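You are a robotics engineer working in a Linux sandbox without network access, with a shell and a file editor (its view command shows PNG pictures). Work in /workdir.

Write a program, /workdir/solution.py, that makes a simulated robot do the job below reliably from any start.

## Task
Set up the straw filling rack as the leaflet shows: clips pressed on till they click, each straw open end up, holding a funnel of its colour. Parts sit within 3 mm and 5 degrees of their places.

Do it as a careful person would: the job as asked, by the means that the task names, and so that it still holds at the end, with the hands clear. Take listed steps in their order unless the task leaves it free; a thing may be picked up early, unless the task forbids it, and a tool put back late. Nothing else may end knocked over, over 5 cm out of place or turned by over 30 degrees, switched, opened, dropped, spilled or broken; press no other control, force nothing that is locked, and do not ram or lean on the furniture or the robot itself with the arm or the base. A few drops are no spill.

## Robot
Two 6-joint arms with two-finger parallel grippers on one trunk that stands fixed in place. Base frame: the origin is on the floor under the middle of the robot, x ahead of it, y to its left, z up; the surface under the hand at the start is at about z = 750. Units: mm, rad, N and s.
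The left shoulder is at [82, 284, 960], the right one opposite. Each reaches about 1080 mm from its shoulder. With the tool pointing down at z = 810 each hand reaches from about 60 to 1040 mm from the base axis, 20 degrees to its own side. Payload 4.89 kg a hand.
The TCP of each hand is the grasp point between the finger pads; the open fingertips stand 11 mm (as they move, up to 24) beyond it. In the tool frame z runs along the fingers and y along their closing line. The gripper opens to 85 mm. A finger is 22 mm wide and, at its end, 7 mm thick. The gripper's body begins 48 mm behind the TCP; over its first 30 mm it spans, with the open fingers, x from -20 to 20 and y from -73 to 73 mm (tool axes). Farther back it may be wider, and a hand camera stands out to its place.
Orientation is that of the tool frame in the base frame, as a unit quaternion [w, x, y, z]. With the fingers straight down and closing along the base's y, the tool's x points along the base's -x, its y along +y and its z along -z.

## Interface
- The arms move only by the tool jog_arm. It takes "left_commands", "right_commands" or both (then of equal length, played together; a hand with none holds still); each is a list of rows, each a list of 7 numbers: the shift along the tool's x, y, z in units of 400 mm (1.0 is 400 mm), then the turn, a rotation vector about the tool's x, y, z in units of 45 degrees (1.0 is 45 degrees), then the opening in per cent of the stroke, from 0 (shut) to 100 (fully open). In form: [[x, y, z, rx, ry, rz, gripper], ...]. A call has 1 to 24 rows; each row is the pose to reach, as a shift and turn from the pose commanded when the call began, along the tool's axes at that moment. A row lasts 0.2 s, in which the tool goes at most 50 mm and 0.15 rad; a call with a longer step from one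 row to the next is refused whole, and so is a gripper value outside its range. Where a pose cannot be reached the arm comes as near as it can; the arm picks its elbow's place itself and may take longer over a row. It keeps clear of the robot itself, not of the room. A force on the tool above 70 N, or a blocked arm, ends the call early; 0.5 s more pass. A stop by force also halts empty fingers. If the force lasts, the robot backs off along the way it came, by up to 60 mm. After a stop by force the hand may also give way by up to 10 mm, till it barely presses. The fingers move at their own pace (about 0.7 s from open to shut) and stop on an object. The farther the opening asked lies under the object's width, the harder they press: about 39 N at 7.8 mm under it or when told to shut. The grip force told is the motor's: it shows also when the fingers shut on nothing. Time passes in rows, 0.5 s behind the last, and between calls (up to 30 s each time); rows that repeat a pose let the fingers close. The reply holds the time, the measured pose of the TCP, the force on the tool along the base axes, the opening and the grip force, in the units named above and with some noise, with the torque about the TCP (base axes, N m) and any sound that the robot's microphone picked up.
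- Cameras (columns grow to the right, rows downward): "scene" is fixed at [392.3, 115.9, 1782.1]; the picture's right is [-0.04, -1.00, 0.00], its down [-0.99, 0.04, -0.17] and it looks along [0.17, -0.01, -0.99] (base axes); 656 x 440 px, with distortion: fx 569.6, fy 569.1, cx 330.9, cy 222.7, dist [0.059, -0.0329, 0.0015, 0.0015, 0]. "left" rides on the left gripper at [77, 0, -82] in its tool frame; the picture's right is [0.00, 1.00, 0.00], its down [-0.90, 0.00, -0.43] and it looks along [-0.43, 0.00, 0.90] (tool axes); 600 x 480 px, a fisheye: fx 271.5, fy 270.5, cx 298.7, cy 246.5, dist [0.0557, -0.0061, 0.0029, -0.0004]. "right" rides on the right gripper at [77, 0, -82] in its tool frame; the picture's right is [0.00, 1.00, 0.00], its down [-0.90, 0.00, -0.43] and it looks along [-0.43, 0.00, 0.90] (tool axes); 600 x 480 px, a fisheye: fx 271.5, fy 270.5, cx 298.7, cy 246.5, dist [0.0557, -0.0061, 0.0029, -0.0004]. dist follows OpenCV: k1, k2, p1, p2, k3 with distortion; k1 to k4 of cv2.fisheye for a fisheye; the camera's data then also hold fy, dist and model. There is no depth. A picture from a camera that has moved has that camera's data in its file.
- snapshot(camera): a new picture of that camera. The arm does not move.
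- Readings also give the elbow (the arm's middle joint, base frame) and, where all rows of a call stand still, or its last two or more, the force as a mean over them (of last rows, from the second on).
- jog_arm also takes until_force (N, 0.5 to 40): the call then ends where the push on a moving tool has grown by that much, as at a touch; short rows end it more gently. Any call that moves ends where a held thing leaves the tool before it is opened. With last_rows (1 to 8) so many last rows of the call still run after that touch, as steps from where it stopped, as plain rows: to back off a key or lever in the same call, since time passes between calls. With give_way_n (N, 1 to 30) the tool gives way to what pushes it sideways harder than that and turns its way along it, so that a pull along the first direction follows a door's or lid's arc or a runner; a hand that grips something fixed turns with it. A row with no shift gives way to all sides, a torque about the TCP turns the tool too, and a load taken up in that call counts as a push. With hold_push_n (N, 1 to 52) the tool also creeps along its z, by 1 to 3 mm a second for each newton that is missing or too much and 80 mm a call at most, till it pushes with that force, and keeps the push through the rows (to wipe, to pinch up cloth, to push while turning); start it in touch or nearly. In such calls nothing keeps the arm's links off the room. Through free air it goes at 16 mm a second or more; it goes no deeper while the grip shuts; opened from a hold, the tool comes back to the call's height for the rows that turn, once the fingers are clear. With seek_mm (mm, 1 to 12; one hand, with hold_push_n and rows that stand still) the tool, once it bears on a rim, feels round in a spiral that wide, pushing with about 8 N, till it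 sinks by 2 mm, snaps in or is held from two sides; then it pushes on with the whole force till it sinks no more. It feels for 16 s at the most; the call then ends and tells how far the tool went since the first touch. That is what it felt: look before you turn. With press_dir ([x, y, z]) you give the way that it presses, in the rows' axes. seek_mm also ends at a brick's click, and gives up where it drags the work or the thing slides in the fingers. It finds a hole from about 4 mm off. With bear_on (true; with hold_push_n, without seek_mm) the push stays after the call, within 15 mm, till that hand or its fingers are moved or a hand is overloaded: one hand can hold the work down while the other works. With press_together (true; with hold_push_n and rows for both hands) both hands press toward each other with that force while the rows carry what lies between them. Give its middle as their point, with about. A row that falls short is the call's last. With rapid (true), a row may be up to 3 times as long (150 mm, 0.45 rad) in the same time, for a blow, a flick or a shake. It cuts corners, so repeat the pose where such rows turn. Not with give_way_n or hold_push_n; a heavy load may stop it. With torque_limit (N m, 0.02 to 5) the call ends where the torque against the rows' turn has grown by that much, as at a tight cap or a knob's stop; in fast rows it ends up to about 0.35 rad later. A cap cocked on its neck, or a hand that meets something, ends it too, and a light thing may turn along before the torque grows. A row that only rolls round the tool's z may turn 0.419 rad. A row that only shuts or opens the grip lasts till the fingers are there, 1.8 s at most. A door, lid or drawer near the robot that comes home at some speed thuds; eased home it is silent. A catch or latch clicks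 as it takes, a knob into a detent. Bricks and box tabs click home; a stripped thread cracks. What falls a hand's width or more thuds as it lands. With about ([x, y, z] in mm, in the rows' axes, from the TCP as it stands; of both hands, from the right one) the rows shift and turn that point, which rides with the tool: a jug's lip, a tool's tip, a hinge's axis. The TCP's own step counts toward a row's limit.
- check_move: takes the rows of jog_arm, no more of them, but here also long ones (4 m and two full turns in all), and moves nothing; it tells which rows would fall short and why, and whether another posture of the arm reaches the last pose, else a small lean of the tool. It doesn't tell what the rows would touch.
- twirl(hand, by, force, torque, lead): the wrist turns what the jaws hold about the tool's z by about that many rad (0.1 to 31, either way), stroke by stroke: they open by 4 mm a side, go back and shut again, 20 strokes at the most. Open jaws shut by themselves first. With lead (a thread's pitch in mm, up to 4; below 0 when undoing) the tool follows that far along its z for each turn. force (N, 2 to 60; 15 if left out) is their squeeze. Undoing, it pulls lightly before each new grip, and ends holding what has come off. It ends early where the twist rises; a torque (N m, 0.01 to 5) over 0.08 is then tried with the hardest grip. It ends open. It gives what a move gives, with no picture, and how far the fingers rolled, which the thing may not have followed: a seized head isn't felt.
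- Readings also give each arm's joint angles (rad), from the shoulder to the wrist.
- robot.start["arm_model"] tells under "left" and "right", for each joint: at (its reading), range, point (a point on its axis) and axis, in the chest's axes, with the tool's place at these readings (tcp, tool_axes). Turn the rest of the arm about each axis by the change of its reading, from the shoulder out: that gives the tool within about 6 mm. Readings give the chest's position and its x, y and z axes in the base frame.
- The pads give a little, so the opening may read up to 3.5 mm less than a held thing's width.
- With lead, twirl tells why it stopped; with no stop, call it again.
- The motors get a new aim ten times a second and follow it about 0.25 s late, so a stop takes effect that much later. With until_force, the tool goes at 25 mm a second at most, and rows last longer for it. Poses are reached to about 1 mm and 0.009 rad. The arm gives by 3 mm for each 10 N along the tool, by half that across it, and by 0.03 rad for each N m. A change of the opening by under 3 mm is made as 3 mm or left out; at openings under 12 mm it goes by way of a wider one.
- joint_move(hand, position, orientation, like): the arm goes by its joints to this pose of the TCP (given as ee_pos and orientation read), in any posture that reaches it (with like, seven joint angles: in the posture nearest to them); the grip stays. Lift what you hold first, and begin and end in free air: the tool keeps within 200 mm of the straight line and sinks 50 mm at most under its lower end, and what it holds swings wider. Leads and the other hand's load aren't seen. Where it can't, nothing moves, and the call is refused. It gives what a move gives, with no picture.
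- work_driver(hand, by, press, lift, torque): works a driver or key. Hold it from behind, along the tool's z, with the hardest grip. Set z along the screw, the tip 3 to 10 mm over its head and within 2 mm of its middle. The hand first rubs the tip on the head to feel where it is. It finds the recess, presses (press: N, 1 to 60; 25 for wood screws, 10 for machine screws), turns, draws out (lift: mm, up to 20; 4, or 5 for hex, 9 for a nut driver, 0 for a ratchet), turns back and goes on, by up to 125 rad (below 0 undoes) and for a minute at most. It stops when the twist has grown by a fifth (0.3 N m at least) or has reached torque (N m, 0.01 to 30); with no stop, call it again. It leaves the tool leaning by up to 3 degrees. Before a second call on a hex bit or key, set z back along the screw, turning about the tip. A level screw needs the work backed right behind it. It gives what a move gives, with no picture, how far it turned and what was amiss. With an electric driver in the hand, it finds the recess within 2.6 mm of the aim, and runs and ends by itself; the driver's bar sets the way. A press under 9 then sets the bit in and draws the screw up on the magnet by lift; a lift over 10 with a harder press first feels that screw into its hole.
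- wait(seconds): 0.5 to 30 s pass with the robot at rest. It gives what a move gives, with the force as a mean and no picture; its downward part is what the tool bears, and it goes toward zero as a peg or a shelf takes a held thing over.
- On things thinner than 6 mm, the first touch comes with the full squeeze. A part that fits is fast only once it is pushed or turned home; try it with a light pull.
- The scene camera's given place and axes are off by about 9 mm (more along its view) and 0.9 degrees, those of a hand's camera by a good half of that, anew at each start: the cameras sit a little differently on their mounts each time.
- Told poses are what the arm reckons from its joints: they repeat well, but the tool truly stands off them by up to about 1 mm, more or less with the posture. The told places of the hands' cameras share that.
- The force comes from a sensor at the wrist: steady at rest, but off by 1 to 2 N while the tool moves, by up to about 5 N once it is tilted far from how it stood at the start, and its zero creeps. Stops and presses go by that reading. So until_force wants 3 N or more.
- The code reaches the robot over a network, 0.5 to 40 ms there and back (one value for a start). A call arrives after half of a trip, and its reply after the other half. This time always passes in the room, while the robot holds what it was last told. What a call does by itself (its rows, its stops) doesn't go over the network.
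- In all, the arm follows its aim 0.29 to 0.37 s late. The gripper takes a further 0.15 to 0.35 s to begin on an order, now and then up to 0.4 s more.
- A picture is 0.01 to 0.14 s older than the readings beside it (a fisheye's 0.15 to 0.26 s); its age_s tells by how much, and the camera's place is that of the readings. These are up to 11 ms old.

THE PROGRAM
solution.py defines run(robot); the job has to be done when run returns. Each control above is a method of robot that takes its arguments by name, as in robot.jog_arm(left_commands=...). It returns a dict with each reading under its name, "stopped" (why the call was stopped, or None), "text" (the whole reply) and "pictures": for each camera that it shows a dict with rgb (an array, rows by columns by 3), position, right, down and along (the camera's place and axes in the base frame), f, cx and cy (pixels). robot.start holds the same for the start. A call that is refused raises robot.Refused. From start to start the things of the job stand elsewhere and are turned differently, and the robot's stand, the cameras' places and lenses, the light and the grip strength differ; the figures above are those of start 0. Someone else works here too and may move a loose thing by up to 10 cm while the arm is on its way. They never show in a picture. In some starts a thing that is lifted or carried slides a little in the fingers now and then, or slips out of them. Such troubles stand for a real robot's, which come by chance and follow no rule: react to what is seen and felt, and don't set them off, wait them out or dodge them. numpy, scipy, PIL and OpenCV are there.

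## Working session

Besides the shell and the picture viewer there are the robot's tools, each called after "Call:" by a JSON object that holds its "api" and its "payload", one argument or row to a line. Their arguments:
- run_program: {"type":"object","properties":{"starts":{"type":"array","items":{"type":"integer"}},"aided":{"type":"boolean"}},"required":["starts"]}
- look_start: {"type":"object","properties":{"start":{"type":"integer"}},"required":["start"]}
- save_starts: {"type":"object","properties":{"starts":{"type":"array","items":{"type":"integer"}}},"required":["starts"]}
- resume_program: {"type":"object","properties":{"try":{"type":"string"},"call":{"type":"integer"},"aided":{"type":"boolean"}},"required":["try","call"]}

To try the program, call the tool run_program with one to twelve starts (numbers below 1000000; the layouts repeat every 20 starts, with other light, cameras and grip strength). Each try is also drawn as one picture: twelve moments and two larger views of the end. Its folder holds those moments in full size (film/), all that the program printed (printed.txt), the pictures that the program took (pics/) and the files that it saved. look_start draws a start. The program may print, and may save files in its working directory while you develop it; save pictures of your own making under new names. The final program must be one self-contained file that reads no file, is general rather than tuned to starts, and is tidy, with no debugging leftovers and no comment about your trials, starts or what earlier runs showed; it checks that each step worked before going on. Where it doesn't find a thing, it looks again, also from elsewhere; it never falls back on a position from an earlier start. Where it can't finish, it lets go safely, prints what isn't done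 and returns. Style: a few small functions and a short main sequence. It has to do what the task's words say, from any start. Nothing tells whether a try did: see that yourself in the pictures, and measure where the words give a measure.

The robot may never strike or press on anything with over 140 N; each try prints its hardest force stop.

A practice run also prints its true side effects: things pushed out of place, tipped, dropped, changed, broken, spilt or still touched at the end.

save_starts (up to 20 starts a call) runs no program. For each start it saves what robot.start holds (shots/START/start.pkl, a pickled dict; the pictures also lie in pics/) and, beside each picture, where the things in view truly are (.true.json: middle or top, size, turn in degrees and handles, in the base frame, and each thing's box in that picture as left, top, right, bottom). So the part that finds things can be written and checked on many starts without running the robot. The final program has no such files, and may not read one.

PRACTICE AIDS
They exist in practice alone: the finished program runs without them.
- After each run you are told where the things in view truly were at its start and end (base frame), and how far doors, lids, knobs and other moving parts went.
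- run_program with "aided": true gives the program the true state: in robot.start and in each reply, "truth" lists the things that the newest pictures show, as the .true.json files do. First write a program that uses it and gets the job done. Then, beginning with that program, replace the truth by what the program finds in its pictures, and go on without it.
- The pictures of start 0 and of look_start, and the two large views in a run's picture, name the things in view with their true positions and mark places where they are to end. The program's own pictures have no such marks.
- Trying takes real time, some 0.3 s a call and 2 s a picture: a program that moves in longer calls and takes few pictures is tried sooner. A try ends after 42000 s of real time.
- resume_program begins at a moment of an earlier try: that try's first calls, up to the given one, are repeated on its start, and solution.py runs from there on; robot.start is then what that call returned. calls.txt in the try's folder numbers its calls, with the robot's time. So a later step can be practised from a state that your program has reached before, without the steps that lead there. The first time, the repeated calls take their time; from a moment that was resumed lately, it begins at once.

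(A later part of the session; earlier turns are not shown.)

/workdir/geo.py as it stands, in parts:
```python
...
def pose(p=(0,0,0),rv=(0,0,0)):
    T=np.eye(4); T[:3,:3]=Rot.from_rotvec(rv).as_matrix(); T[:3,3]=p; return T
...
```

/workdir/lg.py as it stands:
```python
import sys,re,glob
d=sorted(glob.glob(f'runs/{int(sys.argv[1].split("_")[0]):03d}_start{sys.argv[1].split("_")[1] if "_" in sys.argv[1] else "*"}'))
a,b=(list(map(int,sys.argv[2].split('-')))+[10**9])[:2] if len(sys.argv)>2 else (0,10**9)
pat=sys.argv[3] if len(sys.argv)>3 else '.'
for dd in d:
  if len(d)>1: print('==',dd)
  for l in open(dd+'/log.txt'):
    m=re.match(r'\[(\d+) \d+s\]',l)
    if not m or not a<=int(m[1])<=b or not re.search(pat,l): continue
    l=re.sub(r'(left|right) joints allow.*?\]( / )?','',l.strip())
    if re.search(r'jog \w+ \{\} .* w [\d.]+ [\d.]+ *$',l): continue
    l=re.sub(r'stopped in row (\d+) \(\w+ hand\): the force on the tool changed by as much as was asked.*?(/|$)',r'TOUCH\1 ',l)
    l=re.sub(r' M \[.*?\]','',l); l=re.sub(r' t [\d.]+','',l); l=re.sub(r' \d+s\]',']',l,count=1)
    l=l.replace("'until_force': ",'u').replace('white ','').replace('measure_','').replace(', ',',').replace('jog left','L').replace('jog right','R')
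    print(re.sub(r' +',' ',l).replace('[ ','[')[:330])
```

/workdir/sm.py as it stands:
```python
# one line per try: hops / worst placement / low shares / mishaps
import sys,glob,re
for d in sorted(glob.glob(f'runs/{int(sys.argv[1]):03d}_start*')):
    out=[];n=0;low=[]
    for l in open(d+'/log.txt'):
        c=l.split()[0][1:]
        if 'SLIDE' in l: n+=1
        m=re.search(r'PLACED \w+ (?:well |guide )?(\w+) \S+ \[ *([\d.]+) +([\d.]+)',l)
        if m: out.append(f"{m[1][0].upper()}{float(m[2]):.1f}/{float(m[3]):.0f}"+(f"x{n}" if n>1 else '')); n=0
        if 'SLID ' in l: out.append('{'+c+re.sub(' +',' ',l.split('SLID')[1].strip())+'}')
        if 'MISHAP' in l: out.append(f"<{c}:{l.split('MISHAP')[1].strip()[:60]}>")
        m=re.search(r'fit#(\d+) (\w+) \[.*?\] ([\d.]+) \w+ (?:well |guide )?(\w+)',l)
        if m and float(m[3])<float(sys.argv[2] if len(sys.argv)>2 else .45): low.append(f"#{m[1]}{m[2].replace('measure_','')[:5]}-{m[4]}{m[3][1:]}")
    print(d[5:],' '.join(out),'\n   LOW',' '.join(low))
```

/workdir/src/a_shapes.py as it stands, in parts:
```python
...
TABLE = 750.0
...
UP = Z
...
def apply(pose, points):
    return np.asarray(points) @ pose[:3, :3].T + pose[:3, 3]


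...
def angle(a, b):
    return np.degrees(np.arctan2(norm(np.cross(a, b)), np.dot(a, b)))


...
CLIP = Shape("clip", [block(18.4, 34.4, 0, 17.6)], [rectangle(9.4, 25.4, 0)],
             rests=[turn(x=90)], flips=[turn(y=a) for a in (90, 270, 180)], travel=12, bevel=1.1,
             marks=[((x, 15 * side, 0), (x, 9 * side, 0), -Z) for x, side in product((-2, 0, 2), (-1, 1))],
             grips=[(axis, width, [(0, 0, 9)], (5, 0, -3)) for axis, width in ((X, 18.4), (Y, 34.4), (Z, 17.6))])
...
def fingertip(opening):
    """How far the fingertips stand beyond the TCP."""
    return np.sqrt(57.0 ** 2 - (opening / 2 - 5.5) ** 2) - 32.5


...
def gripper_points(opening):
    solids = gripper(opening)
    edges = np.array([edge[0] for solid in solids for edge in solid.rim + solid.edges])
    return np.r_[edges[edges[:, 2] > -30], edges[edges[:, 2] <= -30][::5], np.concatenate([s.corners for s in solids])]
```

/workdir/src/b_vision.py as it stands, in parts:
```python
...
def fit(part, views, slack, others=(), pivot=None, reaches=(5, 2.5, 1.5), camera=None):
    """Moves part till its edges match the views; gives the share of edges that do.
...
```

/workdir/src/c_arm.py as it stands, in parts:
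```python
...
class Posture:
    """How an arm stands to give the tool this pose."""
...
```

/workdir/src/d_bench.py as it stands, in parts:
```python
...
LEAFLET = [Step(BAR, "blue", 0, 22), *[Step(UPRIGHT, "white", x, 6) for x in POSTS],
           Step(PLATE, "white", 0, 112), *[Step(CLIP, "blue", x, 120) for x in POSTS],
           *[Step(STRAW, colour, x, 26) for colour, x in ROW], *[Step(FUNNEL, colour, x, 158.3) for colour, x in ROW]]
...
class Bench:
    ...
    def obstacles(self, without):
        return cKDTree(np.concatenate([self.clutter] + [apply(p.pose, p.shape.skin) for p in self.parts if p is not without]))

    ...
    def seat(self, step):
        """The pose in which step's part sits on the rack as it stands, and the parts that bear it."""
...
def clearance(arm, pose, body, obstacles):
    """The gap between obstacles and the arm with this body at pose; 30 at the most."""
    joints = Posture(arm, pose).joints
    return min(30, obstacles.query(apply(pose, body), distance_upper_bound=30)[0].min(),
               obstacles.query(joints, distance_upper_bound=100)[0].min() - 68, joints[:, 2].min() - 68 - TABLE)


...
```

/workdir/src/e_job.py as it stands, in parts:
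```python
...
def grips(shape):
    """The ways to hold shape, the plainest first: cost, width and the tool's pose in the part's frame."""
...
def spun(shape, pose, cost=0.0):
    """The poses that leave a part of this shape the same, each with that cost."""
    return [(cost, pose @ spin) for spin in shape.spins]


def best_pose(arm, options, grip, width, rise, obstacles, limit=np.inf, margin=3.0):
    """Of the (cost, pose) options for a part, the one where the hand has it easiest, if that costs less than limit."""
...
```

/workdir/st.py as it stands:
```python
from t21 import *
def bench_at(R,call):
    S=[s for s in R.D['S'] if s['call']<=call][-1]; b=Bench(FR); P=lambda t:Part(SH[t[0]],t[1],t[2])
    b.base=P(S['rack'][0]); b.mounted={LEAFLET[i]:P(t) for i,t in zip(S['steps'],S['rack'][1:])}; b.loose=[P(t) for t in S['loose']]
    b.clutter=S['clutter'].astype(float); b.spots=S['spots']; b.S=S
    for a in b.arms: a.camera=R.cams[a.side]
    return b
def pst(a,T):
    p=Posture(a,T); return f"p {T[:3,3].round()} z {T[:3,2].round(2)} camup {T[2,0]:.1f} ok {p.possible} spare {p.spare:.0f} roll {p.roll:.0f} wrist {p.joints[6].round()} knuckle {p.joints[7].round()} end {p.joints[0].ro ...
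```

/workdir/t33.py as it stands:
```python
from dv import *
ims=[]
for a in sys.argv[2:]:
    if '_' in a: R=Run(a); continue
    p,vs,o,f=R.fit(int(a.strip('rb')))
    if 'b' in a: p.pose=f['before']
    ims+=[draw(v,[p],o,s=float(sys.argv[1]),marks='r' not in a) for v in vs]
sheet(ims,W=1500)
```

Call:
{"api": "run_program", "payload": {
  "starts": [55,42,43,44,45],
  "aided": true
}}

```text
start 55: the program ran to its end; ended at 2735 s after 1194 calls; force stops 0; side effects: none; picture: runs/021_start55/film.png
truly, at the start (base frame, mm): filling rack base middle [645.0, 138.0, 767.0], turned -86.0 degrees; well bar middle [729.0, 172.0, 759.0], turned -93.0 degrees; guide plate middle [850.0, 129.0, 768.0], turned -92.0 degrees; white upright middle [828.0, 435.0, 820.0], turned -66.0 degrees; white upright middle [849.0, 389.0, 820.0], turned -66.0 degrees; red straw middle [682.0, 385.0, 832.0], turned -73.0 degrees; red funnel middle [552.0, -161.0, 772.0], turned -178.0 degrees; red straw middle [628.0, 410.0, 832.0], turned -73.0 degrees; red funnel middle [850.0, -152.0, 772.0], turned 33.0 degrees; yellow straw middle [651.0, 334.0, 832.0], turned -73.0 degrees; yellow funnel middle [540.0, -14.0, 772.0], turned -149.0 degrees; yellow straw middle [670.0, 423.0, 832.0], turned -73.0 degrees; yellow funnel middle [942.0, -264.0, 772.0], turned -45.0 degrees; green straw middle [640.0, 372.0, 832.0], turned -73.0 degrees; green funnel middle [693.0, -142.0, 761.0], turned 147.0 degrees; green straw middle [693.0, 346.0, 832.0], turned -73.0 degrees
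truly, at the end (base frame, mm): filling rack base middle [645.0, 138.0, 767.0], turned -86.0 degrees; well bar middle [645.0, 138.0, 781.0], turned -85.0 degrees; guide plate middle [645.0, 138.0, 866.0], turned -85.0 degrees; white upright middle [635.0, 270.0, 819.0], turned 94.0 degrees; white upright middle [655.0, 7.0, 819.0], turned -86.0 degrees; red straw middle [641.0, 195.0, 851.0], turned 130.0 degrees; red funnel middle [637.0, 232.0, 930.0], turned 172.0 degrees; red straw middle [637.0, 232.0, 851.0], turned -129.0 degrees; red funnel middle [641.0, 194.0, 930.0], turned 117.0 degrees; yellow straw middle [646.0, 119.0, 851.0], turned -91.0 degrees; yellow funnel middle [643.0, 157.0, 930.0], turned 160.0 degrees; yellow straw middle [643.0, 157.0, 851.0], turned 150.0 degrees; yellow funnel middle [646.0, 119.0, 930.0], turned 45.0 degrees; green straw middle [650.0, 81.0, 851.0], turned 130.0 degrees; green funnel middle [653.0, 44.0, 930.0], turned -153.0 degrees; green straw middle [653.0, 44.0, 851.0], turned -172.0 degrees
the blue clip was pressed hard, but no click was heard
the blue clip does not sit right
the blue clip has to be laid down and gripped anew
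the blue clip has to be laid down and gripped anew
the blue clip has to be laid down and gripped anew
the blue clip has to be laid down and gripped anew
PUSHED green funnel [ 692.11 -141.18  760.33] yaw -140.12 tilt 68.80
The rack is set up.

start 42: the program ran to its end; ended at 1528 s after 740 calls; force stops 0; side effects: none; picture: runs/021_start42/film.png
truly, at the start (base frame, mm): filling rack base middle [701.0, 96.0, 767.0], turned -91.0 degrees; well bar middle [801.0, 122.0, 773.0], turned -99.0 degrees; guide plate middle [878.0, 110.0, 768.0], turned -99.0 degrees; white upright middle [843.0, 376.0, 820.0], turned -108.0 degrees; white upright middle [828.0, 329.0, 820.0], turned -108.0 degrees; red straw middle [651.0, 359.0, 832.0], turned -72.0 degrees; red funnel middle [794.0, -103.0, 772.0], turned 84.0 degrees; red straw middle [597.0, 383.0, 832.0], turned -72.0 degrees; red funnel middle [591.0, -2.0, 772.0], turned 32.0 degrees; yellow straw middle [622.0, 307.0, 832.0], turned -72.0 degrees; yellow funnel middle [848.0, -174.0, 772.0], turned 47.0 degrees; yellow straw middle [639.0, 397.0, 832.0], turned -72.0 degrees; yellow funnel middle [889.0, -300.0, 772.0], turned 143.0 degrees; green straw middle [609.0, 345.0, 832.0], turned -72.0 degrees; green funnel middle [490.0, -69.0, 772.0], turned 36.0 degrees; green straw middle [664.0, 321.0, 832.0], turned -72.0 degrees
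truly, at the end (base frame, mm): filling rack base middle [701.0, 96.0, 767.0], turned -91.0 degrees; well bar middle [702.0, 96.0, 781.0], turned 89.0 degrees; guide plate middle [702.0, 95.0, 866.0], turned -91.0 degrees; white upright middle [704.0, 228.0, 819.0], turned 89.0 degrees; white upright middle [700.0, -37.0, 819.0], turned 89.0 degrees; red straw middle [702.0, 152.0, 851.0], turned 143.0 degrees; red funnel middle [702.0, 152.0, 930.0], turned -11.0 degrees; red straw middle [703.0, 190.0, 851.0], turned 129.0 degrees; red funnel middle [703.0, 190.0, 930.0], turned 3.0 degrees; yellow straw middle [702.0, 76.0, 851.0], turned -158.0 degrees; yellow funnel middle [702.0, 114.0, 930.0], turned 134.0 degrees; yellow straw middle [702.0, 114.0, 851.0], turned 140.0 degrees; yellow funnel middle [702.0, 76.0, 930.0], turned 51.0 degrees; green straw middle [701.0, 38.0, 851.0], turned -99.0 degrees; green funnel middle [701.0, 39.0, 930.0], turned -23.0 degrees; green straw middle [700.0, 1.0, 851.0], turned -130.0 degrees
The rack is set up.

start 43: the program ran to its end; ended at 1675 s after 804 calls; force stops 0; side effects: none; picture: runs/021_start43/film.png
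truly, at the start (base frame, mm): filling rack base middle [616.0, -29.0, 767.0], turned -91.0 degrees; well bar middle [715.0, -17.0, 773.0], turned -88.0 degrees; guide plate middle [793.0, -15.0, 768.0], turned -88.0 degrees; white upright middle [772.0, 275.0, 820.0], turned -115.0 degrees; white upright middle [751.0, 230.0, 820.0], turned -115.0 degrees; red straw middle [624.0, 236.0, 832.0], turned -56.0 degrees; red funnel middle [753.0, -282.0, 772.0], turned 37.0 degrees; red straw middle [566.0, 244.0, 832.0], turned -56.0 degrees; red funnel middle [737.0, -413.0, 772.0], turned -134.0 degrees; yellow straw middle [611.0, 178.0, 832.0], turned -56.0 degrees; yellow funnel middle [773.0, -209.0, 772.0], turned 73.0 degrees; yellow straw middle [602.0, 269.0, 832.0], turned -56.0 degrees; yellow funnel middle [686.0, -312.0, 772.0], turned -157.0 degrees; green straw middle [588.0, 211.0, 832.0], turned -56.0 degrees; green funnel middle [500.0, -251.0, 772.0], turned 138.0 degrees; green straw middle [647.0, 203.0, 832.0], turned -56.0 degrees
truly, at the end (base frame, mm): filling rack base middle [616.0, -29.0, 767.0], turned -91.0 degrees; well bar middle [616.0, -28.0, 781.0], turned -91.0 degrees; guide plate middle [616.0, -29.0, 866.0], turned -91.0 degrees; white upright middle [618.0, 104.0, 819.0], turned 89.0 degrees; white upright middle [614.0, -161.0, 819.0], turned 89.0 degrees; red straw middle [618.0, 66.0, 851.0], turned -157.0 degrees; red funnel middle [617.0, 66.0, 930.0], turned 138.0 degrees; red straw middle [617.0, 28.0, 851.0], turned -138.0 degrees; red funnel middle [617.0, 29.0, 930.0], turned -24.0 degrees; yellow straw middle [616.0, -10.0, 851.0], turned -110.0 degrees; yellow funnel middle [615.0, -48.0, 930.0], turned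 150.0 degrees; yellow straw middle [615.0, -48.0, 851.0], turned 168.0 degrees; yellow funnel middle [616.0, -10.0, 930.0], turned -66.0 degrees; green straw middle [614.0, -123.0, 851.0], turned 5.0 degrees; green funnel middle [615.0, -86.0, 930.0], turned -140.0 degrees; green straw middle [614.0, -85.0, 851.0], turned -122.0 degrees
the blue clip slipped out of the fingers
The rack is set up.

start 44: the program ran to its end; ended at 1711 s after 764 calls; force stops 0; side effects: none; picture: runs/021_start44/film.png
truly, at the start (base frame, mm): filling rack base middle [549.0, 202.0, 767.0], turned -89.0 degrees; well bar middle [661.0, 181.0, 773.0], turned -90.0 degrees; guide plate middle [739.0, 181.0, 768.0], turned -90.0 degrees; white upright middle [700.0, 436.0, 820.0], turned -66.0 degrees; white upright middle [720.0, 390.0, 820.0], turned -66.0 degrees; red straw middle [501.0, 435.0, 832.0], turned -107.0 degrees; red funnel middle [349.0, 99.0, 772.0], turned -35.0 degrees; red straw middle [471.0, 487.0, 832.0], turned -107.0 degrees; red funnel middle [818.0, -151.0, 772.0], turned 90.0 degrees; yellow straw middle [447.0, 410.0, 832.0], turned -107.0 degrees; yellow funnel middle [673.0, -179.0, 772.0], turned -144.0 degrees; yellow straw middle [513.0, 473.0, 832.0], turned -107.0 degrees; yellow funnel middle [695.0, -17.0, 772.0], turned 19.0 degrees; green straw middle [459.0, 449.0, 832.0], turned -107.0 degrees; green funnel middle [346.0, -26.0, 772.0], turned 43.0 degrees; green straw middle [489.0, 397.0, 832.0], turned -107.0 degrees
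truly, at the end (base frame, mm): filling rack base middle [549.0, 202.0, 767.0], turned -89.0 degrees; well bar middle [549.0, 201.0, 781.0], turned -89.0 degrees; guide plate middle [549.0, 201.0, 866.0], turned -89.0 degrees; white upright middle [547.0, 334.0, 819.0], turned 91.0 degrees; white upright middle [552.0, 70.0, 819.0], turned -89.0 degrees; red straw middle [548.0, 258.0, 851.0], turned 89.0 degrees; red funnel middle [548.0, 295.0, 930.0], turned 56.0 degrees; red straw middle [547.0, 295.0, 851.0], turned 69.0 degrees; red funnel middle [548.0, 258.0, 930.0], turned 170.0 degrees; yellow straw middle [549.0, 182.0, 851.0], turned 2.0 degrees; yellow funnel middle [550.0, 182.0, 930.0], turned 157.0 degrees; yellow straw middle [550.0, 220.0, 851.0], turned 161.0 degrees; yellow funnel middle [550.0, 220.0, 930.0], turned -41.0 degrees; green straw middle [551.0, 144.0, 851.0], turned -145.0 degrees; green funnel middle [551.0, 144.0, 930.0], turned -3.0 degrees; green straw middle [551.0, 106.0, 851.0], turned 64.0 degrees
the blue clip is not where it was
The rack is set up.

start 45: the program ran to its end; ended at 1874 s after 878 calls; force stops 0; side effects: none; picture: runs/021_start45/film.png
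truly, at the start (base frame, mm): filling rack base middle [638.0, 30.0, 767.0], turned -92.0 degrees; well bar middle [537.0, 28.0, 759.0], turned -99.0 degrees; guide plate middle [822.0, 30.0, 768.0], turned -93.0 degrees; white upright middle [809.0, 301.0, 820.0], turned -81.0 degrees; white upright middle [816.0, 252.0, 820.0], turned -81.0 degrees; red straw middle [648.0, 326.0, 832.0], turned -115.0 degrees; red funnel middle [505.0, -199.0, 772.0], turned 120.0 degrees; red straw middle [625.0, 381.0, 832.0], turned -115.0 degrees; red funnel middle [740.0, -110.0, 772.0], turned -51.0 degrees; yellow straw middle [591.0, 308.0, 832.0], turned -115.0 degrees; yellow funnel middle [518.0, -142.0, 772.0], turned 92.0 degrees; yellow straw middle [665.0, 362.0, 832.0], turned -115.0 degrees; yellow funnel middle [824.0, -210.0, 772.0], turned 31.0 degrees; green straw middle [608.0, 344.0, 832.0], turned -115.0 degrees; green funnel middle [835.0, -314.0, 772.0], turned -105.0 degrees; green straw middle [631.0, 289.0, 832.0], turned -115.0 degrees
truly, at the end (base frame, mm): filling rack base middle [638.0, 30.0, 767.0], turned -92.0 degrees; well bar middle [638.0, 30.0, 781.0], turned -92.0 degrees; guide plate middle [639.0, 30.0, 866.0], turned -92.0 degrees; white upright middle [634.0, -102.0, 819.0], turned -92.0 degrees; white upright middle [643.0, 162.0, 819.0], turned -92.0 degrees; red straw middle [641.0, 86.0, 851.0], turned 166.0 degrees; red funnel middle [642.0, 125.0, 930.0], turned 126.0 degrees; red straw middle [642.0, 124.0, 851.0], turned 125.0 degrees; red funnel middle [641.0, 86.0, 930.0], turned -1.0 degrees; yellow straw middle [638.0, 11.0, 851.0], turned 131.0 degrees; yellow funnel middle [640.0, 48.0, 930.0], turned 37.0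 degrees; yellow straw middle [640.0, 48.0, 851.0], turned 131.0 degrees; yellow funnel middle [638.0, 10.0, 930.0], turned 119.0 degrees; green straw middle [636.0, -27.0, 851.0], turned -170.0 degrees; green funnel middle [635.0, -65.0, 930.0], turned 160.0 degrees; green straw middle [635.0, -65.0, 851.0], turned 79.0 degrees
the green straw slipped out of the fingers
the green straw has to be laid down and gripped anew
the green straw slipped out of the fingers
The rack is set up.
```

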